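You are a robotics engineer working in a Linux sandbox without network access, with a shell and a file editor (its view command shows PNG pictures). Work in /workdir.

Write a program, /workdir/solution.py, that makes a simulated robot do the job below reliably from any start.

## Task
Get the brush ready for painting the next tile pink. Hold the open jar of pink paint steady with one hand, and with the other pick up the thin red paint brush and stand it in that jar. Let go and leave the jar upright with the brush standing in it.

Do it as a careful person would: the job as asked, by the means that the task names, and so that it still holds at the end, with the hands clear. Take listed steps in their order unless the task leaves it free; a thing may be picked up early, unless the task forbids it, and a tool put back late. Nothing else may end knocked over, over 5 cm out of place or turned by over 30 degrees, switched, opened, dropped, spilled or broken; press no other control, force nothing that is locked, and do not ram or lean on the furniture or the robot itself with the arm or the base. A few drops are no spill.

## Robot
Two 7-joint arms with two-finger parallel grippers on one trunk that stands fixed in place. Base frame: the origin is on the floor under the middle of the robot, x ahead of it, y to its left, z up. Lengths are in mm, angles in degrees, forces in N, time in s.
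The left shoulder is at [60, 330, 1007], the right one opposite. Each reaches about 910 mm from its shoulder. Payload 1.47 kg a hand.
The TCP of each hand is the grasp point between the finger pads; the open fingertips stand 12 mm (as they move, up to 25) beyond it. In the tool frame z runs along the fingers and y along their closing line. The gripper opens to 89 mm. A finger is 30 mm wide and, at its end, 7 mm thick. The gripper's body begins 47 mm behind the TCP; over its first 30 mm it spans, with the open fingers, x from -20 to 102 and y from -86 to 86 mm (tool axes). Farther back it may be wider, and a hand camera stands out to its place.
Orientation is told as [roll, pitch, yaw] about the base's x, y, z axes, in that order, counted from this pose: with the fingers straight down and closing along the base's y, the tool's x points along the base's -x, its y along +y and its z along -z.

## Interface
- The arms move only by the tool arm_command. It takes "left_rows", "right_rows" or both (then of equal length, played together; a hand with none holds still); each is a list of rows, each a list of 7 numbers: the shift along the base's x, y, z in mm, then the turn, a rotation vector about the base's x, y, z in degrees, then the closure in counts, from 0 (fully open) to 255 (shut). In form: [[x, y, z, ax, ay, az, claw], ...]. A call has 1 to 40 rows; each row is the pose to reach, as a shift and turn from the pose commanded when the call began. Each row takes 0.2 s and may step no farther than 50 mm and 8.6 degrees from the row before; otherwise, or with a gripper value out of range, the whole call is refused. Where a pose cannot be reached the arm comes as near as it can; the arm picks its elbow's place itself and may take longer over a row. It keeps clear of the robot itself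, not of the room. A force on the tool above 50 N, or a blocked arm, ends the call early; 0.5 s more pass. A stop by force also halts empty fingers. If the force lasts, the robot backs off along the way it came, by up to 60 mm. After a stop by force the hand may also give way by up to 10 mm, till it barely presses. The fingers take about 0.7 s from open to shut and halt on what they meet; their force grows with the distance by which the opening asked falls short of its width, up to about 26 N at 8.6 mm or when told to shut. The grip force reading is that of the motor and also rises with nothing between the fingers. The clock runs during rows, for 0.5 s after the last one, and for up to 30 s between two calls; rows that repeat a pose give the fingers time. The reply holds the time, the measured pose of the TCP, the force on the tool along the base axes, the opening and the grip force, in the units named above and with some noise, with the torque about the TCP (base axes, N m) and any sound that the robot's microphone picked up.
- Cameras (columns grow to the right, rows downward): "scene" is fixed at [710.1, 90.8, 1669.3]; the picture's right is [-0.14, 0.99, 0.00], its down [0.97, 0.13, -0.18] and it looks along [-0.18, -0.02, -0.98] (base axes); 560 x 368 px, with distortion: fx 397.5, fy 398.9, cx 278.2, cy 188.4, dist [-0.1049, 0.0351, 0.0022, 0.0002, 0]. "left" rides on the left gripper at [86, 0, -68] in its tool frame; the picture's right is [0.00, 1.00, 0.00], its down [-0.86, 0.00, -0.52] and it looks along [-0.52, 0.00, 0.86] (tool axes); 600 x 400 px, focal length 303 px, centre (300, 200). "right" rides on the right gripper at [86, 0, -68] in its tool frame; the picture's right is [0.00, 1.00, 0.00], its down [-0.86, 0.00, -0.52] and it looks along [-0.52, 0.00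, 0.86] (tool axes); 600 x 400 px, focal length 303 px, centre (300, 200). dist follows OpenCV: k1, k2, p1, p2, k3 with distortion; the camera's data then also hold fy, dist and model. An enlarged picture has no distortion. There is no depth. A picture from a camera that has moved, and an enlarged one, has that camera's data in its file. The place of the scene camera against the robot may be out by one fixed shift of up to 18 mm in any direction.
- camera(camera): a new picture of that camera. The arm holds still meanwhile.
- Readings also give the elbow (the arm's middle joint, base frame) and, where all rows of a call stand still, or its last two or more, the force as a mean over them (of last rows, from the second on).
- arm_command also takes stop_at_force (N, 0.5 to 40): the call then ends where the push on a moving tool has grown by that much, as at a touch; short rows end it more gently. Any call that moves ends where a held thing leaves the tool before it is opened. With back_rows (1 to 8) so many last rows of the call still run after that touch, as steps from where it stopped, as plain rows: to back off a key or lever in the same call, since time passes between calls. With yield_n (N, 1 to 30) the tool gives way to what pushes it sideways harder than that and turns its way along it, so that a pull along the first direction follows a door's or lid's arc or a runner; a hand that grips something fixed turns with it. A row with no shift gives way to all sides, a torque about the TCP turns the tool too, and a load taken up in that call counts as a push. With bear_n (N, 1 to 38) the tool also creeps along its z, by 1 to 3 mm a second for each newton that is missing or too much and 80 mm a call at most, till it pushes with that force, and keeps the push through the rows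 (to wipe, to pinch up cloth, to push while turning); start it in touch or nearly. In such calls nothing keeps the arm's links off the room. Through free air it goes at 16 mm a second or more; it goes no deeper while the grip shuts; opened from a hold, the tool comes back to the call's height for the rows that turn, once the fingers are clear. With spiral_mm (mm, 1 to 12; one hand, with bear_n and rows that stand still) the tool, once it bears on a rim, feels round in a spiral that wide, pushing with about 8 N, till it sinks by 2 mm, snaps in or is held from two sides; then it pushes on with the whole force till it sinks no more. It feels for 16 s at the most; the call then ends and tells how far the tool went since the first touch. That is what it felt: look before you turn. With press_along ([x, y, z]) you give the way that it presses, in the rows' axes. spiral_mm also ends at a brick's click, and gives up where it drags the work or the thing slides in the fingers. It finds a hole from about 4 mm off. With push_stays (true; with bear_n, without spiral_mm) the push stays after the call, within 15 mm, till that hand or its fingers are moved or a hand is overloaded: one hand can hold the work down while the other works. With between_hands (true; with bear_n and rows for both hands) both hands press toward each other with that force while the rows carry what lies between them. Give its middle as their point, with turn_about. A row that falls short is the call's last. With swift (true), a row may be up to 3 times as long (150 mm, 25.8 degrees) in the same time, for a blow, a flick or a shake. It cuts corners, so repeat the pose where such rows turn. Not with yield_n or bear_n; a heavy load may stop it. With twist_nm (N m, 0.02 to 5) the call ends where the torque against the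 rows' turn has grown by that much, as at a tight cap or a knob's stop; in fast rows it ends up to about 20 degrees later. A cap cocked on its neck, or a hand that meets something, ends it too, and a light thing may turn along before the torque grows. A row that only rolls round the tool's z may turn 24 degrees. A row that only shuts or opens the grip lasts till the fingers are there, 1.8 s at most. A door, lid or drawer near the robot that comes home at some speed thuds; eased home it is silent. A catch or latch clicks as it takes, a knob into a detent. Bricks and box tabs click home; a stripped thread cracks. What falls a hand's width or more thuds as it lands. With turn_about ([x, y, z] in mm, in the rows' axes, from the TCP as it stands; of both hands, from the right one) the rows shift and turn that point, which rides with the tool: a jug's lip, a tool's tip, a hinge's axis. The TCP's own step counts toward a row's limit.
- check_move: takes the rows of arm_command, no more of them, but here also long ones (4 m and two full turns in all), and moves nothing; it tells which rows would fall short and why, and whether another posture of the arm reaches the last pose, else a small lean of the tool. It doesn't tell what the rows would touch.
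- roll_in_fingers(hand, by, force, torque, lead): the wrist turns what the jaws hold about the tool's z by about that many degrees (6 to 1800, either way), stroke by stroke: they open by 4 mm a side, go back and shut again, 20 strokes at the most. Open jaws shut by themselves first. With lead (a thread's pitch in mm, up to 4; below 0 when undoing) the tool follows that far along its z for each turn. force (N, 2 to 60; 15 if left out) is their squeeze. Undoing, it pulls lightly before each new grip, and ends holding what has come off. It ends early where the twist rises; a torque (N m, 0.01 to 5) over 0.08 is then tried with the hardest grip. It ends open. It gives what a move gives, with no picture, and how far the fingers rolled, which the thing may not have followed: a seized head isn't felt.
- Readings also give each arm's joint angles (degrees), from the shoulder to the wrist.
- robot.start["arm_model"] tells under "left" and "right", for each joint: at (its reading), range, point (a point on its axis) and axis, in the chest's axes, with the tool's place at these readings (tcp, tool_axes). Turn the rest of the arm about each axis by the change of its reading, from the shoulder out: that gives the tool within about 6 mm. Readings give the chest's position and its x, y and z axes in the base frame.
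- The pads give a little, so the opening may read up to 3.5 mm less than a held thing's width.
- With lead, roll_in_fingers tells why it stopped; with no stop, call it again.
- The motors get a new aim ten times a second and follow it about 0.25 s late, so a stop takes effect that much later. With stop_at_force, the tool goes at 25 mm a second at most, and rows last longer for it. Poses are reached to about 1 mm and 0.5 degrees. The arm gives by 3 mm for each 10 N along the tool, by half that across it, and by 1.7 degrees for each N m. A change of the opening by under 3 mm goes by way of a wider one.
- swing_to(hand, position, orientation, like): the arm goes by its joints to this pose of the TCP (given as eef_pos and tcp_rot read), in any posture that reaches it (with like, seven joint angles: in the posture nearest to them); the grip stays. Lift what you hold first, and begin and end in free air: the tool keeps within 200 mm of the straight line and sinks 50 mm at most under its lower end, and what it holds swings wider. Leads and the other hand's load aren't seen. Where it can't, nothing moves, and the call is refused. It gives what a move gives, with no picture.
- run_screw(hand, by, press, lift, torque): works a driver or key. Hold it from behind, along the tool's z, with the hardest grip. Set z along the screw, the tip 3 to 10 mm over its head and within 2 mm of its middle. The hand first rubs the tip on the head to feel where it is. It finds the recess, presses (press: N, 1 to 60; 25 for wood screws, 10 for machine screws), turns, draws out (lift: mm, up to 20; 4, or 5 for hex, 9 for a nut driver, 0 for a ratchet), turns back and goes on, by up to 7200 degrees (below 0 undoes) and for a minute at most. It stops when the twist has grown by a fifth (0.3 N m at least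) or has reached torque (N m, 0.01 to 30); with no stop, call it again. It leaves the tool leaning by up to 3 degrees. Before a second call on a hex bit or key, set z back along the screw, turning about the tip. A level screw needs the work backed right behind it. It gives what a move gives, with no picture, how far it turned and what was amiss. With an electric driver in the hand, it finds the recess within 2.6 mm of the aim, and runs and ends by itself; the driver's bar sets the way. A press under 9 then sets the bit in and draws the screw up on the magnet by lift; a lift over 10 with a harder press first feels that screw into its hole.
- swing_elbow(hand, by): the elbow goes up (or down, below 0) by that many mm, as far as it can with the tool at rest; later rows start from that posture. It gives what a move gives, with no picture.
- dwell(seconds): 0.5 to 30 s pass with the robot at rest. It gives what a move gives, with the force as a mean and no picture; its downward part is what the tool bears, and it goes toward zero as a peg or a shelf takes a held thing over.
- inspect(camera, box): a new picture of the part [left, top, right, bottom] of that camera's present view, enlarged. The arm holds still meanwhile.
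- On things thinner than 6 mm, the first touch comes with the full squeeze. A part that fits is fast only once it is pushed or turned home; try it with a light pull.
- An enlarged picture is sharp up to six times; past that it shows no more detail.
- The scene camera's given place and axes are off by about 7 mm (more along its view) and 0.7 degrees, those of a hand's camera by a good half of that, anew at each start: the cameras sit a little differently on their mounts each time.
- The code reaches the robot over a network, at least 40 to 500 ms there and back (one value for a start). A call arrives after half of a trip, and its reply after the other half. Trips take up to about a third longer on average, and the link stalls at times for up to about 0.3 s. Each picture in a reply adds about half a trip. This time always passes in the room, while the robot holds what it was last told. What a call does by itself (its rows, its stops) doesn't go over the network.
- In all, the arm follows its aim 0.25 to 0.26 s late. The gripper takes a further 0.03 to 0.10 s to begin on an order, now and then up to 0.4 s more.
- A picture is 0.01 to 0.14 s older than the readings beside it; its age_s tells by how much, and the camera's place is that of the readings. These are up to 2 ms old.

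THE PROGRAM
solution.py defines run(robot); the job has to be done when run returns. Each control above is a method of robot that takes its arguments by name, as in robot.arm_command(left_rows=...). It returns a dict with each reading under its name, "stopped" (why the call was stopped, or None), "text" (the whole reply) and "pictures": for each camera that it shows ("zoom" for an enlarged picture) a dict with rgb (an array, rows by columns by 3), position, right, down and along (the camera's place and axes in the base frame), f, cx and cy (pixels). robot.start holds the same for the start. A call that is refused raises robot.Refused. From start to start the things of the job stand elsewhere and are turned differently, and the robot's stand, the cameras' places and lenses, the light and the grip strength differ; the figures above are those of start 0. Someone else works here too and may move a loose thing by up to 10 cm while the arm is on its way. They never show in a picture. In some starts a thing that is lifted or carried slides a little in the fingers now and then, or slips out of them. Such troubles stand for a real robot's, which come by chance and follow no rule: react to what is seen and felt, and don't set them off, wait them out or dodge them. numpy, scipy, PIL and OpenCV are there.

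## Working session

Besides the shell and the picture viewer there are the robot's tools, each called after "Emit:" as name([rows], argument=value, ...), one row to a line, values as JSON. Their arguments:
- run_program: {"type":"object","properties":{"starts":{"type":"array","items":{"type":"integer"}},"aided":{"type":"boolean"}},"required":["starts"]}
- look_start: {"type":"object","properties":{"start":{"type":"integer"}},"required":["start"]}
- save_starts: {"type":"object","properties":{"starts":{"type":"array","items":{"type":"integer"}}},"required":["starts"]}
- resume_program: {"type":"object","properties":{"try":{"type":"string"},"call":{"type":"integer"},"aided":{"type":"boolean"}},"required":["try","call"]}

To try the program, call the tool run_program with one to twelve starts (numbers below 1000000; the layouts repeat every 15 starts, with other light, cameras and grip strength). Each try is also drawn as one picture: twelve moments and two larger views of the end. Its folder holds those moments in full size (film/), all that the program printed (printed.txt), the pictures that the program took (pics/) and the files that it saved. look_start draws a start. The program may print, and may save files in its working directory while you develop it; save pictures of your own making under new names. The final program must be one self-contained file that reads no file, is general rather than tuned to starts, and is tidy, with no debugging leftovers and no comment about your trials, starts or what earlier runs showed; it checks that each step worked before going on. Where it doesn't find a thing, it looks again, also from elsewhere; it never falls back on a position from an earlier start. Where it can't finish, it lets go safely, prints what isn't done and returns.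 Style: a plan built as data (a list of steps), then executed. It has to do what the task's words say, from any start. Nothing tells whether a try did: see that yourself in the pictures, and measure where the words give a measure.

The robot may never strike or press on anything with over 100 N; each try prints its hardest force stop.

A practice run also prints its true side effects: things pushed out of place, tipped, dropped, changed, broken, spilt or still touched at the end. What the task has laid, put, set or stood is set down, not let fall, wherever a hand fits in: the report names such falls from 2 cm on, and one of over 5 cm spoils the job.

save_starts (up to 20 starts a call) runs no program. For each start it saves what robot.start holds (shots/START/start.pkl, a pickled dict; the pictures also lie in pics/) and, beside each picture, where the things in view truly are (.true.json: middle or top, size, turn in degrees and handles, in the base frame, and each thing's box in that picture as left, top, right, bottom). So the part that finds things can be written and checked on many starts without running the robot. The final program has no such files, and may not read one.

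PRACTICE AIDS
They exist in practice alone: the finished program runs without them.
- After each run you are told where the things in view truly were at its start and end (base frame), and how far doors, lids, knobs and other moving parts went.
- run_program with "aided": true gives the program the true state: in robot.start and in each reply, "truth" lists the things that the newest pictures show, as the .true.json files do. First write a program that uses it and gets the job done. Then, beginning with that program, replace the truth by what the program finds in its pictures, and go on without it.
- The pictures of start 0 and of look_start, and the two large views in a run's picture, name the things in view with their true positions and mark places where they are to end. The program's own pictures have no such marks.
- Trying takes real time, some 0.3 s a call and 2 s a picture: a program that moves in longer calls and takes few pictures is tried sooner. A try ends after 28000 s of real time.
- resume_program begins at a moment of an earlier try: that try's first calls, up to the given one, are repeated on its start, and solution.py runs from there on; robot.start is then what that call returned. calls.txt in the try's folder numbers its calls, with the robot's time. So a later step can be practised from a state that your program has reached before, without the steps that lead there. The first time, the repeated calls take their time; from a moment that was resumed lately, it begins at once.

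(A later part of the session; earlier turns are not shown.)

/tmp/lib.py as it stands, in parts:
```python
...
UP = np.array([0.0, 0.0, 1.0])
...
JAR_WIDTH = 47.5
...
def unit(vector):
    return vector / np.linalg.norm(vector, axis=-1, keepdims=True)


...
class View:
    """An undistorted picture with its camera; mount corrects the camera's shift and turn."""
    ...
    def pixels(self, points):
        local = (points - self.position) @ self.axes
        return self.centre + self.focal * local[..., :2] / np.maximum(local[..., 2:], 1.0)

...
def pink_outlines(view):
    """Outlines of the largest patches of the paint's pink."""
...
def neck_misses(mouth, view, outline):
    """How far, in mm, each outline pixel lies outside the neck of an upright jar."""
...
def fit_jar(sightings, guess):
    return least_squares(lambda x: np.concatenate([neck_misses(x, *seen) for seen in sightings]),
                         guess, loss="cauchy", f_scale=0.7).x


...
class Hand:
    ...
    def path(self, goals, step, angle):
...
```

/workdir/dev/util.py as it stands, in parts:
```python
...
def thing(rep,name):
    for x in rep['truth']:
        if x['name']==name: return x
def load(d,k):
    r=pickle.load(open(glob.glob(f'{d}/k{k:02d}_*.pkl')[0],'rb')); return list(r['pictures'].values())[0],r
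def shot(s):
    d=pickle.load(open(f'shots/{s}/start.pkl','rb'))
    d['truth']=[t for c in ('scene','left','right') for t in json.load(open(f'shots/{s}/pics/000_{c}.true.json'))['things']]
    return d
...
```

Emit:
run_program(starts=[20,21,22,23,24,25,26,27,28,29,30,31])

```text
start 20: the program ran to its end; ended at 117 s after 71 calls; force stops 0; side effects: none; picture: runs/006_start20/film.png
truly, at the start (base frame, mm): paint jar middle [738.0, 78.0, 754.0], turned 169.0 degrees; fine paint brush middle [510.0, -161.0, 723.0], turned -43.0 degrees; spray bottle button middle [594.0, -435.0, 861.0], slid to -0.0 (shut 0.0, open 4.0); sanding disc middle [504.0, -271.0, 720.0], turned -135.0 degrees; spray head middle [594.0, -435.0, 788.0], turned -115.0 degrees; folding palette middle [556.0, -208.0, 728.0], turned -135.0 degrees; flat paint brush middle [575.0, -308.0, 737.0], turned -70.0 degrees; spray bottle middle [594.0, -435.0, 780.0], turned -115.0 degrees; palette lid middle [630.0, -281.0, 725.0], turned to 180.0 degrees (shut 0.0, open 180.0); marker middle [616.0, -379.0, 729.0], turned -48.0 degrees; round paint brush middle [682.0, -259.0, 736.0], turned 97.0 degrees; marker cap middle [671.0, -331.0, 730.0], turned -48.0 degrees; paint tube middle [654.0, -398.0, 729.0], turned -98.0 degrees
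truly, at the end (base frame, mm): paint jar middle [738.0, 79.0, 754.0], turned 169.0 degrees; fine paint brush middle [721.0, 55.0, 813.0], turned 135.0 degrees; bear dish middle [688.0, -63.0, 736.0], turned -139.0 degrees; paint pot cap middle [768.0, -17.0, 763.0], turned 19.0 degrees; paint pot middle [768.0, -17.0, 746.0], turned 19.0 degrees; paint pot cap middle [791.0, 9.0, 763.0], turned 10.0 degrees; paint pot middle [791.0, 9.0, 746.0], turned 10.0 degrees; panda tile middle [768.0, -73.0, 730.0], turned -137.0 degrees; paint pot cap middle [816.0, -13.0, 763.0], turned 1.0 degrees; bubble wrap middle [862.0, 145.0, 724.0], its own corners [[885.0, 194.0, 739.0], [822.0, 118.0, 735.0], [840.0, 95.0, 738.0], [903.0, 171.0, 735.0]], 90% lying open; piglet tile middle [723.0, -169.0, 730.0], turned -143.0 degrees; paint pot cap middle [840.0, -34.0, 763.0], turned -8.0 degrees; folding palette middle [556.0, -207.0, 728.0], turned -135.0 degrees; cutting mat middle [711.0, -194.0, 721.0], turned -135.0 degrees; paint pot middle [840.0, -35.0, 746.0], turned -8.0 degrees; cow tile middle [819.0, -114.0, 730.0], turned -147.0 degrees
truly, parts that move: spray bottle button slides from 0 (shut) to 4 (open) mm: -0 at the start, -0 to -0 on the way, -0 at the end; palette lid turns from 0 (shut) to 180 (open) degrees: 180 at the start, 180 to 180 on the way, 180 at the end
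Done: the brush stands in the upright jar and both hands are clear.

start 21: the program ran to its end; ended at 106 s after 71 calls; force stops 0; side effects: none; picture: runs/006_start21/film.png
truly, at the start (base frame, mm): paint jar middle [841.0, 157.0, 756.0], turned 127.0 degrees; fine paint brush middle [581.0, -90.0, 723.0], turned -43.0 degrees; sanding disc middle [575.0, -200.0, 720.0], turned -135.0 degrees; folding palette middle [627.0, -137.0, 728.0], turned -135.0 degrees
truly, at the end (base frame, mm): paint jar middle [842.0, 158.0, 756.0], turned 126.0 degrees; fine paint brush middle [826.0, 138.0, 816.0], turned 129.0 degrees; paint pot cap middle [838.0, 53.0, 763.0], turned 19.0 degrees; bear dish middle [759.0, 8.0, 736.0], turned -139.0 degrees; paint pot cap middle [862.0, 80.0, 763.0], turned 10.0 degrees; paint pot middle [838.0, 53.0, 746.0], turned 19.0 degrees; paint pot middle [862.0, 80.0, 746.0], turned 10.0 degrees; paint pot cap middle [886.0, 58.0, 763.0], turned 1.0 degrees; panda tile middle [839.0, -2.0, 730.0], turned -137.0 degrees; bubble wrap middle [933.0, 215.0, 724.0], its own corners [[956.0, 265.0, 739.0], [893.0, 189.0, 735.0], [911.0, 166.0, 738.0], [974.0, 241.0, 735.0]], 90% lying open; paint pot cap middle [911.0, 36.0, 763.0], turned -8.0 degrees; piglet tile middle [794.0, -98.0, 730.0], turned -143.0 degrees; paint pot middle [911.0, 36.0, 746.0], turned -8.0 degrees; paint pot cap middle [936.0, 15.0, 763.0], turned -17.0 degrees; paint pot rack middle [912.0, 12.0, 733.0], turned -131.0 degrees; cow tile middle [890.0, -43.0, 730.0], turned -147.0 degrees
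Done: the brush stands in the upright jar and both hands are clear.

start 22: the program ran to its end; ended at 101 s after 70 calls; force stops 0; side effects: none; picture: runs/006_start22/film.png
truly, at the start (base frame, mm): paint jar middle [833.0, 173.0, 754.0], turned 32.0 degrees; fine paint brush middle [581.0, -90.0, 723.0], turned -43.0 degrees; sanding disc middle [575.0, -200.0, 720.0], turned -135.0 degrees; folding palette middle [627.0, -137.0, 728.0], turned -135.0 degrees; flat paint brush middle [646.0, -238.0, 737.0], turned -70.0 degrees; spray bottle middle [665.0, -364.0, 780.0], turned -115.0 degrees; palette lid middle [700.0, -210.0, 725.0], turned to 180.0 degrees (shut 0.0, open 180.0); marker middle [687.0, -308.0, 729.0], turned -48.0 degrees
truly, at the end (base frame, mm): paint jar middle [834.0, 174.0, 754.0], turned 33.0 degrees; fine paint brush middle [817.0, 151.0, 813.0], turned 130.0 degrees; paint pot cap middle [838.0, 53.0, 763.0], turned 19.0 degrees; bear dish middle [759.0, 8.0, 736.0], turned -139.0 degrees; paint pot cap middle [862.0, 80.0, 763.0], turned 10.0 degrees; paint pot middle [838.0, 53.0, 746.0], turned 19.0 degrees; paint pot middle [862.0, 80.0, 746.0], turned 10.0 degrees; paint pot cap middle [886.0, 58.0, 763.0], turned 1.0 degrees; panda tile middle [839.0, -2.0, 730.0], turned -137.0 degrees; paint pot cap middle [911.0, 36.0, 763.0], turned -8.0 degrees; bubble wrap middle [933.0, 215.0, 724.0], its own corners [[956.0, 265.0, 739.0], [893.0, 189.0, 735.0], [911.0, 166.0, 738.0], [974.0, 241.0, 735.0]], 90% lying open; paint pot middle [911.0, 36.0, 746.0], turned -8.0 degrees; piglet tile middle [794.0, -98.0, 730.0], turned -143.0 degrees; paint pot cap middle [936.0, 15.0, 763.0],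 turned -17.0 degrees; paint pot rack middle [912.0, 12.0, 733.0], turned -131.0 degrees; cow tile middle [890.0, -43.0, 730.0], turned -147.0 degrees
truly, parts that move: palette lid turns from 0 (shut) to 180 (open) degrees: 180 at the start, 180 to 180 on the way, 180 at the end
Done: the brush stands in the upright jar and both hands are clear.

start 23: the program ran to its end; ended at 112 s after 71 calls; force stops 0; side effects: none; picture: runs/006_start23/film.png
truly, at the start (base frame, mm): paint jar middle [803.0, 121.0, 756.0], turned -19.0 degrees; fine paint brush middle [545.0, -126.0, 723.0], turned -43.0 degrees; sanding disc middle [540.0, -235.0, 720.0], turned -135.0 degrees; folding palette middle [592.0, -172.0, 728.0], turned -135.0 degrees; flat paint brush middle [610.0, -273.0, 737.0], turned -70.0 degrees; spray bottle button middle [629.0, -399.0, 861.0], slid to -0.0 (shut 0.0, open 4.0); spray head middle [629.0, -399.0, 788.0], turned -115.0 degrees; palette lid middle [665.0, -246.0, 725.0], turned to 180.0 degrees (shut 0.0, open 180.0); spray bottle middle [629.0, -399.0, 780.0], turned -115.0 degrees; round paint brush middle [717.0, -223.0, 736.0], turned 97.0 degrees; marker middle [652.0, -344.0, 729.0], turned -48.0 degrees; marker cap middle [706.0, -296.0, 730.0], turned -48.0 degrees; bear dish middle [724.0, -27.0, 736.0], turned -139.0 degrees; cutting mat middle [746.0, -159.0, 721.0], turned -135.0 degrees; piglet tile middle [759.0, -133.0, 730.0], turned -143.0 degrees; paint tube middle [690.0, -362.0, 729.0], turned -98.0 degrees
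truly, at the end (base frame, mm): paint jar middle [806.0, 123.0, 756.0], turned -21.0 degrees; fine paint brush middle [786.0, 106.0, 816.0], turned 118.0 degrees; paint pot cap middle [803.0, 18.0, 763.0], turned 19.0 degrees; bear dish middle [724.0, -27.0, 736.0], turned -139.0 degrees; paint pot cap middle [826.0, 44.0, 763.0], turned 10.0 degrees; paint pot middle [803.0, 18.0, 746.0], turned 19.0 degrees; paint pot middle [826.0, 44.0, 746.0], turned 10.0 degrees; paint pot cap middle [851.0, 23.0, 763.0], turned 1.0 degrees; panda tile middle [804.0, -38.0, 730.0], turned -137.0 degrees; bubble wrap middle [897.0, 180.0, 724.0], its own corners [[921.0, 230.0, 739.0], [857.0, 154.0, 735.0], [876.0, 131.0, 738.0], [939.0, 206.0, 735.0]], 90% lying open; paint pot cap middle [876.0, 1.0, 763.0], turned -8.0 degrees; piglet tile middle [759.0, -133.0, 730.0], turned -143.0 degrees; paint pot middle [876.0, 1.0, 746.0], turned -8.0 degrees; paint pot cap middle [900.0, -21.0, 763.0], turned -17.0 degrees; paint pot rack middle [876.0, -23.0, 733.0], turned -131.0 degrees; cow tile middle [854.0, -79.0, 730.0], turned -147.0 degrees
truly, parts that move: spray bottle button slides from 0 (shut) to 4 (open) mm: -0 at the start, -0 to -0 on the way, -0 at the end; palette lid turns from 0 (shut) to 180 (open) degrees: 180 at the start, 180 to 180 on the way, 180 at the end
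Done: the brush stands in the upright jar and both hands are clear.

start 24: the program ran to its end; ended at 126 s after 71 calls; force stops 0; side effects: none; picture: runs/006_start24/film.png
truly, at the start (base frame, mm): paint jar middle [794.0, 131.0, 754.0], turned 11.0 degrees; fine paint brush middle [545.0, -126.0, 723.0], turned -43.0 degrees; sanding disc middle [540.0, -235.0, 720.0], turned -135.0 degrees; spray bottle button middle [629.0, -399.0, 861.0], slid to -0.0 (shut 0.0, open 4.0); folding palette middle [592.0, -172.0, 728.0], turned -135.0 degrees; spray head middle [629.0, -399.0, 788.0], turned -115.0 degrees; flat paint brush middle [610.0, -273.0, 737.0], turned -70.0 degrees; palette lid middle [665.0, -246.0, 725.0], turned to 180.0 degrees (shut 0.0, open 180.0); spray bottle middle [629.0, -399.0, 780.0], turned -115.0 degrees; marker middle [652.0, -344.0, 729.0], turned -48.0 degrees; round paint brush middle [717.0, -223.0, 736.0], turned 97.0 degrees; marker cap middle [706.0, -296.0, 730.0], turned -48.0 degrees
truly, at the end (base frame, mm): paint jar middle [794.0, 131.0, 754.0], turned 11.0 degrees; fine paint brush middle [774.0, 108.0, 813.0], turned 133.0 degrees; paint pot cap middle [803.0, 18.0, 763.0], turned 19.0 degrees; bear dish middle [724.0, -27.0, 736.0], turned -139.0 degrees; paint pot cap middle [826.0, 44.0, 763.0], turned 10.0 degrees; paint pot middle [803.0, 18.0, 746.0], turned 19.0 degrees; paint pot middle [826.0, 44.0, 746.0], turned 10.0 degrees; paint pot cap middle [851.0, 23.0, 763.0], turned 1.0 degrees; panda tile middle [804.0, -38.0, 730.0], turned -137.0 degrees; bubble wrap middle [897.0, 180.0, 724.0], its own corners [[921.0, 230.0, 739.0], [857.0, 154.0, 735.0], [876.0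, 131.0, 738.0], [939.0, 206.0, 735.0]], 90% lying open; paint pot cap middle [876.0, 1.0, 763.0], turned -8.0 degrees; piglet tile middle [759.0, -133.0, 730.0], turned -143.0 degrees; paint pot middle [876.0, 1.0, 746.0], turned -8.0 degrees; paint pot cap middle [900.0, -21.0, 763.0], turned -17.0 degrees; paint pot rack middle [876.0, -23.0, 733.0], turned -131.0 degrees; cow tile middle [854.0, -79.0, 730.0], turned -147.0 degrees
truly, parts that move: spray bottle button slides from 0 (shut) to 4 (open) mm: -0 at the start, -0 to -0 on the way, -0 at the end; palette lid turns from 0 (shut) to 180 (open) degrees: 180 at the start, 180 to 180 on the way, 180 at the end
Done: the brush stands in the upright jar and both hands are clear.

start 25: the program ran to its end; ended at 105 s after 71 calls; force stops 0; side effects: none; picture: runs/006_start25/film.png
truly, at the start (base frame, mm): paint jar middle [775.0, 119.0, 754.0], turned -45.0 degrees; fine paint brush middle [581.0, -90.0, 723.0], turned -43.0 degrees; sanding disc middle [575.0, -200.0, 720.0], turned -135.0 degrees; folding palette middle [627.0, -137.0, 728.0], turned -135.0 degrees; spray bottle button middle [665.0, -364.0, 861.0], slid to -0.0 (shut 0.0, open 4.0); flat paint brush middle [646.0, -238.0, 737.0], turned -70.0 degrees; spray head middle [665.0, -364.0, 788.0], turned -115.0 degrees; palette lid middle [700.0, -210.0, 725.0], turned to 180.0 degrees (shut 0.0, open 180.0); spray bottle middle [665.0, -364.0, 780.0], turned -115.0 degrees; marker middle [687.0, -308.0, 729.0], turned -48.0 degrees; round paint brush middle [752.0, -188.0, 736.0], turned 97.0 degrees; marker cap middle [741.0, -260.0, 730.0], turned -48.0 degrees
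truly, at the end (base frame, mm): paint jar middle [775.0, 119.0, 754.0], turned -45.0 degrees; fine paint brush middle [759.0, 95.0, 813.0], turned 131.0 degrees; bear dish middle [759.0, 8.0, 736.0], turned -139.0 degrees; paint pot cap middle [838.0, 53.0, 763.0], turned 19.0 degrees; paint pot cap middle [862.0, 80.0, 763.0], turned 10.0 degrees; paint pot middle [838.0, 53.0, 746.0], turned 19.0 degrees; folding palette middle [627.0, -137.0, 728.0], turned -135.0 degrees; paint pot middle [862.0, 80.0, 746.0], turned 10.0 degrees; panda tile middle [839.0, -2.0, 730.0], turned -137.0 degrees; piglet tile middle [794.0, -98.0, 730.0], turned -143.0 degrees; cutting mat middle [782.0, -123.0, 721.0], turned -135.0 degrees; paint pot cap middle [886.0, 58.0, 763.0], turned 1.0 degrees; round paint brush middle [752.0, -188.0, 736.0], turned 97.0 degrees; paint pot cap middle [911.0, 36.0, 763.0], turned -8.0 degrees; bubble wrap middle [933.0, 215.0, 724.0], its own corners [[956.0, 265.0, 739.0], [893.0, 189.0, 735.0], [911.0, 166.0, 738.0], [974.0, 241.0, 735.0]], 90% lying open; cow tile middle [890.0, -43.0, 730.0], turned -147.0 degrees
truly, parts that move: spray bottle button slides from 0 (shut) to 4 (open) mm: -0 at the start, -0 to -0 on the way, -0 at the end; palette lid turns from 0 (shut) to 180 (open) degrees: 180 at the start, 180 to 180 on the way, 180 at the end
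Done: the brush stands in the upright jar and both hands are clear.

start 26: the program ran to its end; ended at 190 s after 121 calls; force stops 0; side effects: none; picture: runs/006_start26/film.png
truly, at the start (base frame, mm): paint jar middle [789.0, 50.0, 756.0], turned -85.0 degrees; fine paint brush middle [545.0, -196.0, 723.0], turned -43.0 degrees; sanding disc middle [540.0, -306.0, 720.0], turned -135.0 degrees; folding palette middle [592.0, -243.0, 728.0], turned -135.0 degrees; flat paint brush middle [610.0, -344.0, 737.0], turned -70.0 degrees; spray bottle button middle [629.0, -470.0, 861.0], slid to -0.0 (shut 0.0, open 4.0); spray head middle [629.0, -470.0, 788.0], turned -115.0 degrees; palette lid middle [665.0, -316.0, 725.0], turned to 180.0 degrees (shut 0.0, open 180.0); round paint brush middle [717.0, -294.0, 736.0], turned 97.0 degrees; bear dish middle [724.0, -98.0, 736.0], turned -139.0 degrees; spray bottle middle [629.0, -470.0, 780.0], turned -115.0 degrees
truly, at the end (base frame, mm): paint jar middle [789.0, 50.0, 756.0], turned -86.0 degrees; fine paint brush middle [769.0, 29.0, 814.0], turned 130.0 degrees; bear dish middle [724.0, -98.0, 736.0], turned -139.0 degrees; paint pot cap middle [803.0, -53.0, 763.0], turned 19.0 degrees; paint pot middle [803.0, -53.0, 746.0], turned 19.0 degrees; paint pot cap middle [826.0, -26.0, 763.0], turned 10.0 degrees; paint pot middle [826.0, -26.0, 746.0], turned 10.0 degrees; paint pot cap middle [851.0, -48.0, 763.0], turned 1.0 degrees; panda tile middle [804.0, -108.0, 730.0], turned -137.0 degrees; paint pot cap middle [876.0, -70.0, 763.0], turned -8.0 degrees; bubble wrap middle [897.0, 109.0, 724.0], its own corners [[921.0, 159.0, 739.0], [857.0, 83.0, 735.0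], [876.0, 60.0, 738.0], [939.0, 135.0, 735.0]], 90% lying open; piglet tile middle [759.0, -204.0, 730.0], turned -143.0 degrees; paint pot middle [876.0, -70.0, 746.0], turned -8.0 degrees; cutting mat middle [746.0, -229.0, 721.0], turned -135.0 degrees; paint pot rack middle [876.0, -94.0, 733.0], turned -131.0 degrees; paint pot cap middle [900.0, -92.0, 763.0], turned -17.0 degrees
truly, parts that move: spray bottle button slides from 0 (shut) to 4 (open) mm: -0 at the start, -0 to -0 on the way, -0 at the end; palette lid turns from 0 (shut) to 180 (open) degrees: 180 at the start, 180 to 180 on the way, 180 at the end
Could not hold the jar steady: the jar does not stand where it stood
Could not hold the jar steady: the jar does not stand where it stood
Done: the brush stands in the upright jar and both hands are clear.

start 27: the program ran to its end; ended at 116 s after 71 calls; force stops 0; side effects: none; picture: runs/006_start27/film.png
truly, at the start (base frame, mm): paint jar middle [731.0, 9.0, 757.0], turned 43.0 degrees; fine paint brush middle [510.0, -161.0, 723.0], turned -43.0 degrees; sanding disc middle [504.0, -271.0, 720.0], turned -135.0 degrees; folding palette middle [556.0, -208.0, 728.0], turned -135.0 degrees; spray bottle button middle [594.0, -435.0, 861.0], slid to -0.0 (shut 0.0, open 4.0); flat paint brush middle [575.0, -308.0, 737.0], turned -70.0 degrees; spray head middle [594.0, -435.0, 788.0], turned -115.0 degrees; palette lid middle [630.0, -281.0, 725.0], turned to 180.0 degrees (shut 0.0, open 180.0); spray bottle middle [594.0, -435.0, 780.0], turned -115.0 degrees; round paint brush middle [682.0, -259.0, 736.0], turned 97.0 degrees; marker middle [616.0, -379.0, 729.0], turned -48.0 degrees; marker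 cap middle [671.0, -331.0, 730.0], turned -48.0 degrees; bear dish middle [688.0, -63.0, 736.0], turned -139.0 degrees; cutting mat middle [711.0, -194.0, 721.0], turned -135.0 degrees; piglet tile middle [723.0, -169.0, 730.0], turned -143.0 degrees; paint tube middle [654.0, -398.0, 729.0], turned -98.0 degrees
truly, at the end (base frame, mm): paint jar middle [732.0, 10.0, 757.0], turned 44.0 degrees; fine paint brush middle [712.0, -12.0, 816.0], turned 130.0 degrees; bear dish middle [688.0, -63.0, 736.0], turned -139.0 degrees; paint pot cap middle [768.0, -17.0, 763.0], turned 19.0 degrees; paint pot cap middle [791.0, 9.0, 763.0], turned 10.0 degrees; paint pot middle [768.0, -17.0, 746.0], turned 19.0 degrees; paint pot middle [791.0, 9.0, 746.0], turned 10.0 degrees; paint pot cap middle [816.0, -13.0, 763.0], turned 1.0 degrees; folding palette middle [556.0, -208.0, 728.0], turned -135.0 degrees; piglet tile middle [723.0, -169.0, 730.0], turned -143.0 degrees; paint pot middle [816.0, -13.0, 746.0], turned 1.0 degrees; panda tile middle [768.0, -73.0, 730.0], turned -137.0 degrees; cutting mat middle [711.0, -194.0, 721.0], turned -135.0 degrees; bubble wrap middle [862.0, 145.0, 724.0], its own corners [[885.0, 194.0, 739.0], [822.0, 118.0, 735.0], [840.0, 95.0, 738.0], [903.0, 171.0, 735.0]], 90% lying open; paint pot cap middle [840.0, -34.0, 763.0], turned -8.0 degrees; round paint brush middle [682.0, -259.0, 736.0], turned 97.0 degrees
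truly, parts that move: spray bottle button slides from 0 (shut) to 4 (open) mm: -0 at the start, -0 to -0 on the way, -0 at the end; palette lid turns from 0 (shut) to 180 (open) degrees: 180 at the start, 180 to 180 on the way, 180 at the end
Done: the brush stands in the upright jar and both hands are clear.

start 28: the program ran to its end; ended at 120 s after 70 calls; force stops 0; side effects: none; picture: runs/006_start28/film.png
truly, at the start (base frame, mm): paint jar middle [750.0, 88.0, 756.0], turned 84.0 degrees; fine paint brush middle [545.0, -126.0, 723.0], turned -43.0 degrees; sanding disc middle [540.0, -235.0, 720.0], turned -135.0 degrees; folding palette middle [592.0, -172.0, 728.0], turned -135.0 degrees
truly, at the end (base frame, mm): paint jar middle [750.0, 88.0, 756.0], turned 84.0 degrees; fine paint brush middle [731.0, 66.0, 815.0], turned 131.0 degrees; bear dish middle [724.0, -28.0, 736.0], turned -140.0 degrees; paint pot cap middle [803.0, 18.0, 763.0], turned 19.0 degrees; paint pot cap middle [826.0, 44.0, 763.0], turned 10.0 degrees; paint pot middle [803.0, 18.0, 746.0], turned 19.0 degrees; paint pot middle [826.0, 44.0, 746.0], turned 10.0 degrees; folding palette middle [592.0, -172.0, 728.0], turned -135.0 degrees; panda tile middle [804.0, -38.0, 730.0], turned -137.0 degrees; piglet tile middle [759.0, -134.0, 730.0], turned -143.0 degrees; paint pot cap middle [851.0, 22.0, 763.0], turned 1.0 degrees; cutting mat middle [746.0, -159.0, 721.0], turned -135.0 degrees; bubble wrap middle [897.0, 180.0, 724.0], its own corners [[921.0, 229.0, 739.0], [857.0, 153.0, 735.0], [876.0, 131.0, 738.0], [939.0, 206.0, 735.0]], 90% lying open; paint pot cap middle [876.0, 1.0, 763.0], turned -8.0 degrees; round paint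 brush middle [717.0, -224.0, 736.0], turned 97.0 degrees; paint pot middle [876.0, 1.0, 746.0], turned -8.0 degrees
truly, parts that move: spray bottle button slides from 0 (shut) to 4 (open) mm: -0 at the start, -0 to -0 on the way, -0 at the end; palette lid turns from 0 (shut) to 180 (open) degrees: 180 at the start, 180 to 180 on the way, 180 at the end
Done: the brush stands in the upright jar and both hands are clear.

start 29: the program ran to its end; ended at 120 s after 70 calls; force stops 0; side effects: none; picture: runs/006_start29/film.png
truly, at the start (base frame, mm): paint jar middle [764.0, 172.0, 756.0], turned -103.0 degrees; fine paint brush middle [545.0, -55.0, 723.0], turned -43.0 degrees; spray bottle button middle [629.0, -329.0, 861.0], slid to -0.0 (shut 0.0, open 4.0); spray head middle [629.0, -329.0, 788.0], turned -115.0 degrees; sanding disc middle [540.0, -165.0, 720.0], turned -135.0 degrees; flat paint brush middle [610.0, -202.0, 737.0], turned -70.0 degrees; folding palette middle [592.0, -101.0, 728.0], turned -135.0 degrees; spray bottle middle [629.0, -329.0, 780.0], turned -115.0 degrees; palette lid middle [665.0, -175.0, 725.0], turned to 180.0 degrees (shut 0.0, open 180.0); marker middle [652.0, -273.0, 729.0], turned -48.0 degrees; round paint brush middle [717.0, -153.0, 736.0], turned 97.0 degrees; marker cap middle [706.0, -225.0, 730.0], turned -48.0 degrees; small tube cap middle [637.0, -358.0, 728.0], turned 117.0 degrees; paint tube middle [690.0, -292.0, 729.0], turned -98.0 degrees; paint tube middle [662.0, -345.0, 727.0], turned 117.0 degrees; bear dish middle [724.0, 43.0, 736.0], turned -139.0 degrees
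truly, at the end (base frame, mm): paint jar middle [764.0, 172.0, 756.0], turned -104.0 degrees; fine paint brush middle [749.0, 148.0, 815.0], turned 135.0 degrees; bear dish middle [724.0, 43.0, 736.0], turned -139.0 degrees; paint pot cap middle [803.0, 89.0, 763.0], turned 19.0 degrees; paint pot middle [803.0, 89.0, 746.0], turned 19.0 degrees; paint pot cap middle [826.0, 115.0, 763.0], turned 10.0 degrees; panda tile middle [804.0, 33.0, 730.0], turned -137.0 degrees; paint pot middle [826.0, 115.0, 746.0], turned 10.0 degrees; paint pot cap middle [851.0, 93.0, 763.0], turned 1.0 degrees; piglet tile middle [759.0, -63.0, 730.0], turned -143.0 degrees; folding palette middle [592.0, -102.0, 728.0], turned -135.0 degrees; cutting mat middle [746.0, -88.0, 721.0], turned -135.0 degrees; paint pot cap middle [876.0, 72.0, 763.0], turned -8.0 degrees; paint pot middle [876.0, 72.0, 746.0], turned -8.0 degrees; bubble wrap middle [897.0, 251.0, 724.0], its own corners [[921.0, 300.0, 739.0], [857.0, 224.0, 735.0], [876.0, 201.0, 738.0], [939.0, 277.0, 735.0]], 90% lying open; cow tile middle [854.0, -8.0, 730.0], turned -147.0 degrees
truly, parts that move: spray bottle button slides from 0 (shut) to 4 (open) mm: -0 at the start, -0 to -0 on the way, -0 at the end; palette lid turns from 0 (shut) to 180 (open) degrees: 180 at the start, 180 to 180 on the way, 180 at the end
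Done: the brush stands in the upright jar and both hands are clear.

start 30: the program ran to its end; ended at 114 s after 70 calls; force stops 0; side effects: none; picture: runs/006_start30/film.png
truly, at the start (base frame, mm): paint jar middle [783.0, 194.0, 754.0], turned 128.0 degrees; fine paint brush middle [545.0, -55.0, 723.0], turned -43.0 degrees; sanding disc middle [540.0, -165.0, 720.0], turned -135.0 degrees; folding palette middle [592.0, -101.0, 728.0], turned -135.0 degrees; spray bottle button middle [629.0, -329.0, 861.0], slid to -0.0 (shut 0.0, open 4.0); flat paint brush middle [610.0, -202.0, 737.0], turned -70.0 degrees; spray head middle [629.0, -329.0, 788.0], turned -115.0 degrees; palette lid middle [665.0, -175.0, 725.0], turned to 180.0 degrees (shut 0.0, open 180.0); spray bottle middle [629.0, -329.0, 780.0], turned -115.0 degrees; round paint brush middle [717.0, -153.0, 736.0], turned 97.0 degrees; marker middle [652.0, -273.0, 729.0], turned -48.0 degrees; bear dish middle [724.0, 43.0, 736.0], turned -139.0 degrees; marker cap middle [706.0, -225.0, 730.0], turned -48.0 degrees; cutting mat middle [746.0, -88.0, 721.0], turned -135.0 degrees; piglet tile middle [759.0, -63.0, 730.0], turned -143.0 degrees
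truly, at the end (base frame, mm): paint jar middle [785.0, 196.0, 754.0], turned 128.0 degrees; fine paint brush middle [769.0, 170.0, 813.0], turned 128.0 degrees; bear dish middle [724.0, 43.0, 736.0], turned -140.0 degrees; paint pot cap middle [803.0, 89.0, 763.0], turned 19.0 degrees; paint pot middle [803.0, 89.0, 746.0], turned 19.0 degrees; paint pot cap middle [826.0, 115.0, 763.0], turned 10.0 degrees; paint pot middle [826.0, 115.0, 746.0], turned 10.0 degrees; panda tile middle [804.0, 33.0, 730.0], turned -137.0 degrees; paint pot cap middle [851.0, 93.0, 763.0], turned 1.0 degrees; piglet tile middle [759.0, -63.0, 730.0], turned -143.0 degrees; paint pot cap middle [876.0, 71.0, 763.0], turned -8.0 degrees; bubble wrap middle [897.0, 251.0, 724.0], its own corners [[921.0, 300.0, 739.0], [857.0, 224.0, 735.0], [876.0, 201.0, 738.0], [939.0, 277.0, 735.0]], 90% lying open; paint pot middle [876.0, 71.0, 746.0], turned -8.0 degrees; cutting mat middle [746.0, -88.0, 721.0], turned -135.0 degrees; paint pot rack middle [876.0, 47.0, 733.0], turned -131.0 degrees; cow tile middle [854.0, -8.0, 730.0], turned -147.0 degrees
truly, parts that move: spray bottle button slides from 0 (shut) to 4 (open) mm: -0 at the start, -0 to -0 on the way, -0 at the end; palette lid turns from 0 (shut) to 180 (open) degrees: 180 at the start, 180 to 180 on the way, 180 at the end
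Done: the brush stands in the upright jar and both hands are clear.

start 31: the program ran to its end; ended at 120 s after 71 calls; force stops 0; side effects: none; picture: runs/006_start31/film.png
truly, at the start (base frame, mm): paint jar middle [779.0, 120.0, 754.0], turned -119.0 degrees; fine paint brush middle [545.0, -126.0, 723.0], turned -43.0 degrees; sanding disc middle [540.0, -235.0, 720.0], turned -135.0 degrees; folding palette middle [592.0, -172.0, 728.0], turned -135.0 degrees
truly, at the end (base frame, mm): paint jar middle [779.0, 121.0, 754.0], turned -119.0 degrees; fine paint brush middle [763.0, 97.0, 813.0], turned 142.0 degrees; bear dish middle [724.0, -27.0, 736.0], turned -139.0 degrees; paint pot cap middle [803.0, 18.0, 763.0], turned 19.0 degrees; paint pot middle [803.0, 18.0, 746.0], turned 19.0 degrees; paint pot cap middle [826.0, 44.0, 763.0], turned 10.0 degrees; paint pot middle [826.0, 44.0, 746.0], turned 10.0 degrees; panda tile middle [804.0, -38.0, 730.0], turned -137.0 degrees; paint pot cap middle [851.0, 23.0, 763.0], turned 1.0 degrees; bubble wrap middle [897.0, 180.0, 724.0], its own corners [[921.0, 230.0, 739.0], [857.0, 154.0, 735.0], [876.0, 131.0, 738.0], [939.0, 206.0, 735.0]], 90% lying open; piglet tile middle [759.0, -133.0, 730.0], turned -143.0 degrees; paint pot cap middle [876.0, 1.0, 763.0], turned -8.0 degrees; paint pot middle [876.0, 1.0, 746.0], turned -8.0 degrees; cutting mat middle [746.0, -159.0, 721.0], turned -135.0 degrees; folding palette middle [592.0, -172.0, 728.0], turned -135.0 degrees; paint pot rack middle [876.0, -23.0, 733.0], turned -131.0 degrees
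truly, parts that move: spray bottle button slides from 0 (shut) to 4 (open) mm: -0 at the start, -0 to -0 on the way, -0 at the end; palette lid turns from 0 (shut) to 180 (open) degrees: 180 at the start, 180 to 180 on the way, 180 at the end
Done: the brush stands in the upright jar and both hands are clear.
```

```bash
cd /workdir; grep -B4 '!!' runs/006_start26/log.txt | cut -c1-200; grep '<< find_jar\|<< hold_jar' runs/006_start{23,26,30}/log.txt | cut -c10-; for d in runs/006*; do echo $d $(grep '<< grip_brush\|<< check_grip' $d/log.txt | sed 's/.*held//; s/\] \[.*/]/' | tr -d '\n' | tr -s ' '); grep -B2 '<< stand_brush' $d/log.txt | grep arm_c | cut -d'|' -f2 | cut -c1-130; done
```

```text
17 arm_command left_rows=6x[ 56.  -48.8 -13.1   0.    0.    0.   43. ] stop_at_force=3 | t 29.4 [785.3, 53.2, 775.3] F [-0.1, -0.1, 0.1] gap 74.1 q [ -4  86  26  64 -54 -42   6] 
18 camera camera=left
19 arm_command left_rows=3x[ 0.  0.  0.  0.  0.  0. 43.] | t 31.2 [785.3, 53.2, 775.3] F [0.0, 0.0, 1.2] gap 74.1 q [ -4  86  26  64 -54 -42   6] 
20 arm_command left_rows=14x[-89.4  77.8  70.9   0.    0.    0.   43. ] | t 34.7 [694.3, 131.3, 845.3] F [-0.1, 0.3, 0.0] gap 74.1 q [-14  60  20 108 -46 -58  -2] 
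!! hold_jar Setback('the jar does not stand where it stood')
--
37 arm_command left_rows=6x[ 63.  -38.1 -13.1   0.    0.    0.   43. ] stop_at_force=3 | t 61.1 [784.2, 53.2, 774.4] F [0.1, 0.2, -0.2] gap 74.1 q [  2  81  22  75 -26 -49 -10] 
38 camera camera=left
39 arm_command left_rows=3x[ 0.  0.  0.  0.  0.  0. 43.] | t 62.8 [784.2, 53.3, 774.4] F [-0.9, -0.2, -0.3] gap 74.1 q [  2  81  22  75 -26 -49 -10] 
40 arm_command left_rows=13x[-101.    60.9   71.     0.     0.     0.    43. ] | t 66.1 [682.8, 113.7, 845.4] F [0.7, 0.0, -0.2] gap 74.1 q [ -5  57  20 116 -23 -64 -12] 
!! hold_jar Setback('the jar does not stand where it stood')
start23/log.txt:<< find_jar mouth [803.7 121.6 790.7]
start23/log.txt:<< hold_jar mouth [804.1 122.2 791.2]
start26/log.txt:<< find_jar mouth [788.   50.7 791.4]
start26/log.txt:<< hold_jar mouth [788.2  50.4 791.3]
start26/log.txt:<< find_jar mouth [788.5  50.3 791.3]
start26/log.txt:<< hold_jar mouth [788.3  50.2 791.1]
start26/log.txt:<< find_jar mouth [788.6  49.9 790.3]
start26/log.txt:<< hold_jar mouth [788.7  50.2 790.3]
start30/log.txt:<< find_jar mouth [784.2 196.1 789.4]
start30/log.txt:<< hold_jar mouth [784.1 195.3 789.2]
runs/006_start20 [ 92.2 -0.3 124.9] [ 93.2 -1.4 124.8] [ 90.8 0.8 125.1] [ 90.8 0.3 125.1] [ 90.8 0.2 125.1] [ 90.6 0.6 126.4] [ 90.5 0.5 126.7]
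 t 100.0 [693.5, 31.5, 860.2] F [0.5, 0.2, 0.6] gap 5.6 q [  34   46   -8  106   -7  -36 -154] stopped in row 17 (right hand): the
runs/006_start21 [ 91.1 -0.2 126.1] [ 92. 0.3 126.1] [ 90.1 0.8 126.2] [ 89.6 0.4 126.2] [ 90.1 0.8 126.2] [ 90.4 0.4 127. ] [ 90.9 0.7 127.5]
 t 90.6 [798.6, 110.1, 862.5] F [0.6, -0.6, 1.0] gap 5.6 q [  29   70   -7   56  -39  -11 -123] stopped in row 17 (right hand): th
runs/006_start22 [ 92.2 0.1 125.4] [ 92.7 2. 125.3] [ 87.9 3.6 125.4] [ 87.9 3.1 125.4] [ 87.9 3. 125.4] [ 89.2 3.1 126.7] [ 89.8 3.3 126.7]
 t 88.5 [791.7, 127.7, 858.2] F [-1.4, 0.0, 1.5] gap 5.6 q [  29   72   -5   52  -44  -10 -120] 
runs/006_start23 [ 92.6 0.2 125.2] [ 93.5 -0.3 125.2] [ 91.2 -0.8 125.3] [ 91.2 -0.7 125.3] [ 91.2 -0.7 125.3] [ 90.6 -1. 127.7] [ 91.5 -1. 128.3]
 t 95.3 [758.4, 76.7, 862.3] F [0.3, 0.2, -1.4] gap 5.7 q [  33   58   -7   82  -11  -24 -150] stopped in row 16 (right hand): the
runs/006_start24 [ 92.2 -1. 125.8] [ 92.7 -2. 125.8] [ 88.4 0.9 125.9] [ 88.9 0.7 125.9] [ 90.3 1.5 125.8] [ 89.8 1.1 128.5] [ 90. 1.4 128.7]
 t 107.2 [750.7, 82.9, 861.3] F [-0.5, -0.5, 0.8] gap 5.8 q [  35   57  -10   83  -15  -23 -143] stopped in row 17 (right hand): t
runs/006_start25 [ 91.8 -0.4 124.8] [ 92.7 -1.2 124.8] [ 89. -1.5 125. ] [ 89.4 -1.2 125. ] [ 89.4 -1.3 125. ] [ 90.9 -1. 126.1] [ 91.2 -0.7 126.2]
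 t 89.7 [733.1, 72.1, 860.3] F [-0.6, 0.1, 0.2] gap 5.5 q [  43   56  -24   89  -21  -30 -128] stopped in row 16 (right hand): the
runs/006_start26 [ 91.7 -0.8 125.3] [ 93.1 0.7 125.2] [ 91.7 0.6 125.3] [ 91.2 0.3 125.3] [ 91.7 0.4 125.3] [ 91.3 0.3 126.9] [ 92.2 0.6 126.9]
 t 173.2 [741.0, 7.1, 861.0] F [-0.5, -0.5, 1.4] gap 5.6 q [ 57  67 -58  91 -33 -41 -91] stopped in row 17 (right hand): the force
runs/006_start27 [ 92.1 -1.3 125.7] [ 92.6 -0.8 125.6] [ 88.8 1.2 125.8] [ 89.3 0.9 125.8] [ 89.7 0.8 125.7] [ 90.7 0.9 127. ] [ 91.3 1.1 127.3]
 t 99.1 [683.4, -33.3, 862.2] F [-1.0, -0.2, 0.6] gap 5.7 q [  30   42   -8  116   -6  -41 -156] stopped in row 16 (right hand): t
runs/006_start28 [ 92.5 -1.4 125.7] [ 93. 0.3 125.6] [ 90.2 1. 125.9] [ 90.6 0.6 125.9] [ 90.2 0.8 125.9] [ 91.2 0.9 129.5] [ 91.1 1.2 129.2]
 t 104.6 [704.8, 43.7, 862.7] F [0.4, 0.0, 0.0] gap 5.5 q [  35   48   -9  102   -8  -33 -152] 
runs/006_start29 [ 92.1 0.3 126.4] [ 93. 2.9 126.4] [ 90.7 3.9 126.5] [ 91.1 3.9 126.5] [ 91.1 3.7 126.5] [ 91.7 3.1 126.4] [ 91.8 3. 126.7]
 t 103.8 [724.7, 123.9, 861.1] F [0.3, -0.8, 0.2] gap 5.6 q [  41   58  -16   82  -20  -25 -137] 
runs/006_start30 [ 91.1 0.4 125.2] [ 92. 1. 125.2] [ 87.3 0.9 125.4] [ 88.2 1. 125.3] [ 88.2 0.9 125.3] [ 88.3 0.7 129.2] [ 88.7 1. 129.1]
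 t 99.4 [741.4, 143.7, 859.1] F [0.0, 0.3, 1.6] gap 5.4 q [  38   63  -13   72  -25  -20 -132] 
runs/006_start31 [ 92.3 -0.4 125.2] [ 93.2 0.7 125.1] [ 90.9 0.9 125.3] [ 90.9 0.7 125.3] [ 91.8 0.3 125.2] [ 91.1 0.6 127.4] [ 91.2 0.5 127.5]
 t 102.2 [735.7, 73.0, 860.9] F [0.4, -0.6, 2.7] gap 5.3 q [  34   54   -7   90   -8  -28 -153] stopped in row 17 (right hand): th
```

```bash
cd /workdir && cat > /tmp/t2.py <<'E'
import sys; sys.path[:0]=['/tmp','dev']
from lib import *; from util import *
ims=[]
for d in sorted(glob.glob('runs/006*')):
    m=pickle.load(open(d+'/mounts.pkl','rb'))
    L=open(d+'/log.txt').read().split('\n')
    n=[int(l.split()[0])+1 for l in L if 'left_rows' in l and 'stop_at_force=3' in l][0]
    out=[]
    for k in (n-4,n-2,n):
        v=View(pic(d,k),m['left']); outline=next(pink_outlines(v))
        rays = v.rays(outline); ray = unit(rays.mean(axis=0))
        away = 0.55 * JAR_WIDTH / np.median(np.linalg.norm(rays - ray, axis=1))
        mouth = fit_jar([(v, outline)], v.position + away * ray + 15 * UP)
        close = np.abs(neck_misses(mouth, v, outline)) < 1.0 + 0.6 * away / v.focal[0]
        out+=[mouth,round(close.mean(),2)]
    print(d,*out,m['left'])
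    im=v.rgb[...,::-1].copy()
    for p,c in zip(outline.astype(int),close): im[p[1],p[0]]=(0,255,0) if c else (255,255,0)
    ims.append(im[170:,150:450])
cv2.imwrite('v/a.png',np.vstack([np.hstack(ims[i:i+4]) for i in (0,4,8)]))
E
python3 /tmp/t2.py
```

```text
runs/006_start20 [737.3  78.8 790.4] 0.97 [738.   77.9 788.9] 1.0 [739.4  76.7 787.6] 0.82 [-6.4  1.3  5.6 -0.1 -0.1  0.2]
runs/006_start21 [841.9 157.3 790.4] 1.0 [842.2 156.8 789.5] 1.0 [844.2 156.3 787.7] 0.85 [ 0.3  3.6 -0.5  0.1 -0.4 -0.1]
runs/006_start22 [832.1 175.3 788.6] 1.0 [832.8 174.9 788.1] 1.0 [833.4 174.3 787.3] 0.83 [ 0.4 -2.2  2.8  0.  -0.1  0.1]
runs/006_start23 [803.2 122.3 792.3] 1.0 [803.7 121.6 791.2] 1.0 [805.7 120.7 789.2] 0.81 [-2.1  1.3 -3.3  0.3  0.1  0.3]
runs/006_start24 [792.7 131.6 790.2] 1.0 [793.9 130.9 788.5] 1.0 [796.3 128.9 786.3] 0.75 [ 2.  -0.6 -0.5  0.1 -0.2  0.1]
runs/006_start25 [775.5 118.6 788.2] 1.0 [775.7 118.9 788.3] 0.98 [776.2 118.2 787. ] 0.9 [ 1.5 -2.1 -0.1  0.2  0.2 -0.4]
runs/006_start26 [787.2  51.2 792. ] 0.99 [788.   50.8 791.1] 1.0 [790.6  49.2 788.4] 0.59 [ 1.5  2.2  6.  -0.   0.5 -0.2]
runs/006_start27 [730.   11.  791.9] 1.0 [731.   10.3 790.9] 1.0 [732.2   9.3 789. ] 0.88 [-2.6 -2.1 -0.8  0.3 -0.1  0.4]
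runs/006_start28 [748.2  89.  790.6] 0.95 [748.4  89.1 790.5] 1.0 [749.6  87.7 788.6] 0.88 [-0.7 -2.5  4.   0.6  0.3 -0.8]
runs/006_start29 [761.8 173.9 791.1] 0.99 [762.4 173.5 790.5] 1.0 [765.7 171.8 786.8] 0.71 [ 3.8  0.3 -1.3  0.4 -0.2  0.2]
runs/006_start30 [784.5 195.8 789.2] 1.0 [785.  195.5 788.6] 1.0 [787.1 195.7 786.7] 0.85 [-2.8 -0.5 -1.3  0.  -0.1  0.4]
runs/006_start31 [780.7 119.2 788.2] 1.0 [780.9 118.9 788.1] 1.0 [781.9 118.5 787.6] 0.89 [-2.9  0.8 -7.7 -0.4  0.4 -0.1]
```

View /workdir/v/a.png

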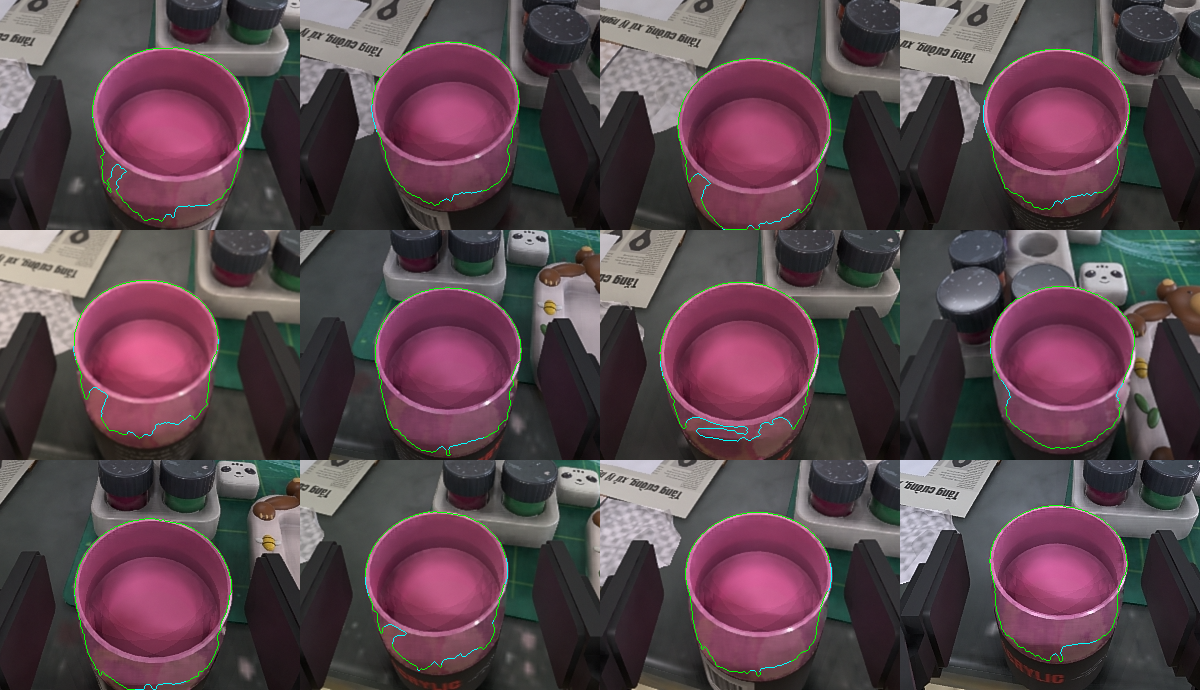

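```bash
cd /workdir && cat > /tmp/t4.py <<'E'
import sys; sys.path[:0]=['/tmp','dev']
from lib import *; from util import *
rows=[]
for s in range(20):
    d=shot(s); J=np.array(thing(d,'paint jar')['centre'])+20*UP; B=np.array(thing(d,'fine paint brush')['centre'])
    o=[]
    for c in ('left','right','scene'):
        v=View(d['pictures'][c]); p=v.pixels(J).astype(int)
        if not(20<p[0]<v.size[0]-20 and 20<p[1]<v.size[1]-20): o.append('   -   '); continue
        w=v.rgb[p[1]-20:p[1]+20,p[0]-20:p[0]+20].astype(np.float32)/255; h=cv2.cvtColor(w,cv2.COLOR_RGB2HSV).reshape(-1,3)
        m=((h[:,0]>280)|(h[:,0]<0))&(h[:,1]>.3)&(h[:,1]*h[:,2]>.15)
        o.append(str(np.round(np.percentile(h[m,0],[10,50,90])).astype(int))+str(round(float(np.median(h[m,1])),2)) if m.sum()>20 else '   ?   ')
    print(s,*o)
E
python3 /tmp/t4.py
```

```text
0 [333 336 341]0.46    ?    [332 337 339]0.55
1 [322 330 337]0.46    ?    [325 333 335]0.53
2 [329 336 342]0.47 [326 329 337]0.41 [330 339 340]0.57
3 [323 327 329]0.43    ?    [328 332 359]0.49
4 [328 333 335]0.46    ?    [337 338 340]0.55
5 [331 334 336]0.45 [342 346 355]0.36 [332 337 338]0.54
6 [329 333 337]0.45    ?    [336 339 340]0.55
7 [326 332 338]0.44    ?    [331 335 337]0.54
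8 [334 336 337]0.48    ?    [325 330 334]0.54
9 [324 332 336]0.44    ?    [325 331 334]0.52
10 [327 333 337]0.45    ?    [333 336 351]0.53
11 [329 334 336]0.46 [334 336 340]0.47 [335 337 340]0.54
12 [325 329 331]0.46 [317 319 327]0.41 [325 329 332]0.53
13 [323 328 329]0.45 [327 331 334]0.44 [321 330 333]0.52
14 [334 338 342]0.48 [336 339 347]0.44 [335 339 341]0.54
15 [329 333 335]0.46 [329 333 336]0.46 [335 338 342]0.54
16 [330 335 341]0.48    ?    [332 336 338]0.56
17 [328 331 333]0.45 [330 332 335]0.44 [331 333 336]0.53
18 [334 339 344]0.48    ?    [341 342 346]0.56
19 [327 332 334]0.45    ?    [335 337 340]0.54
```

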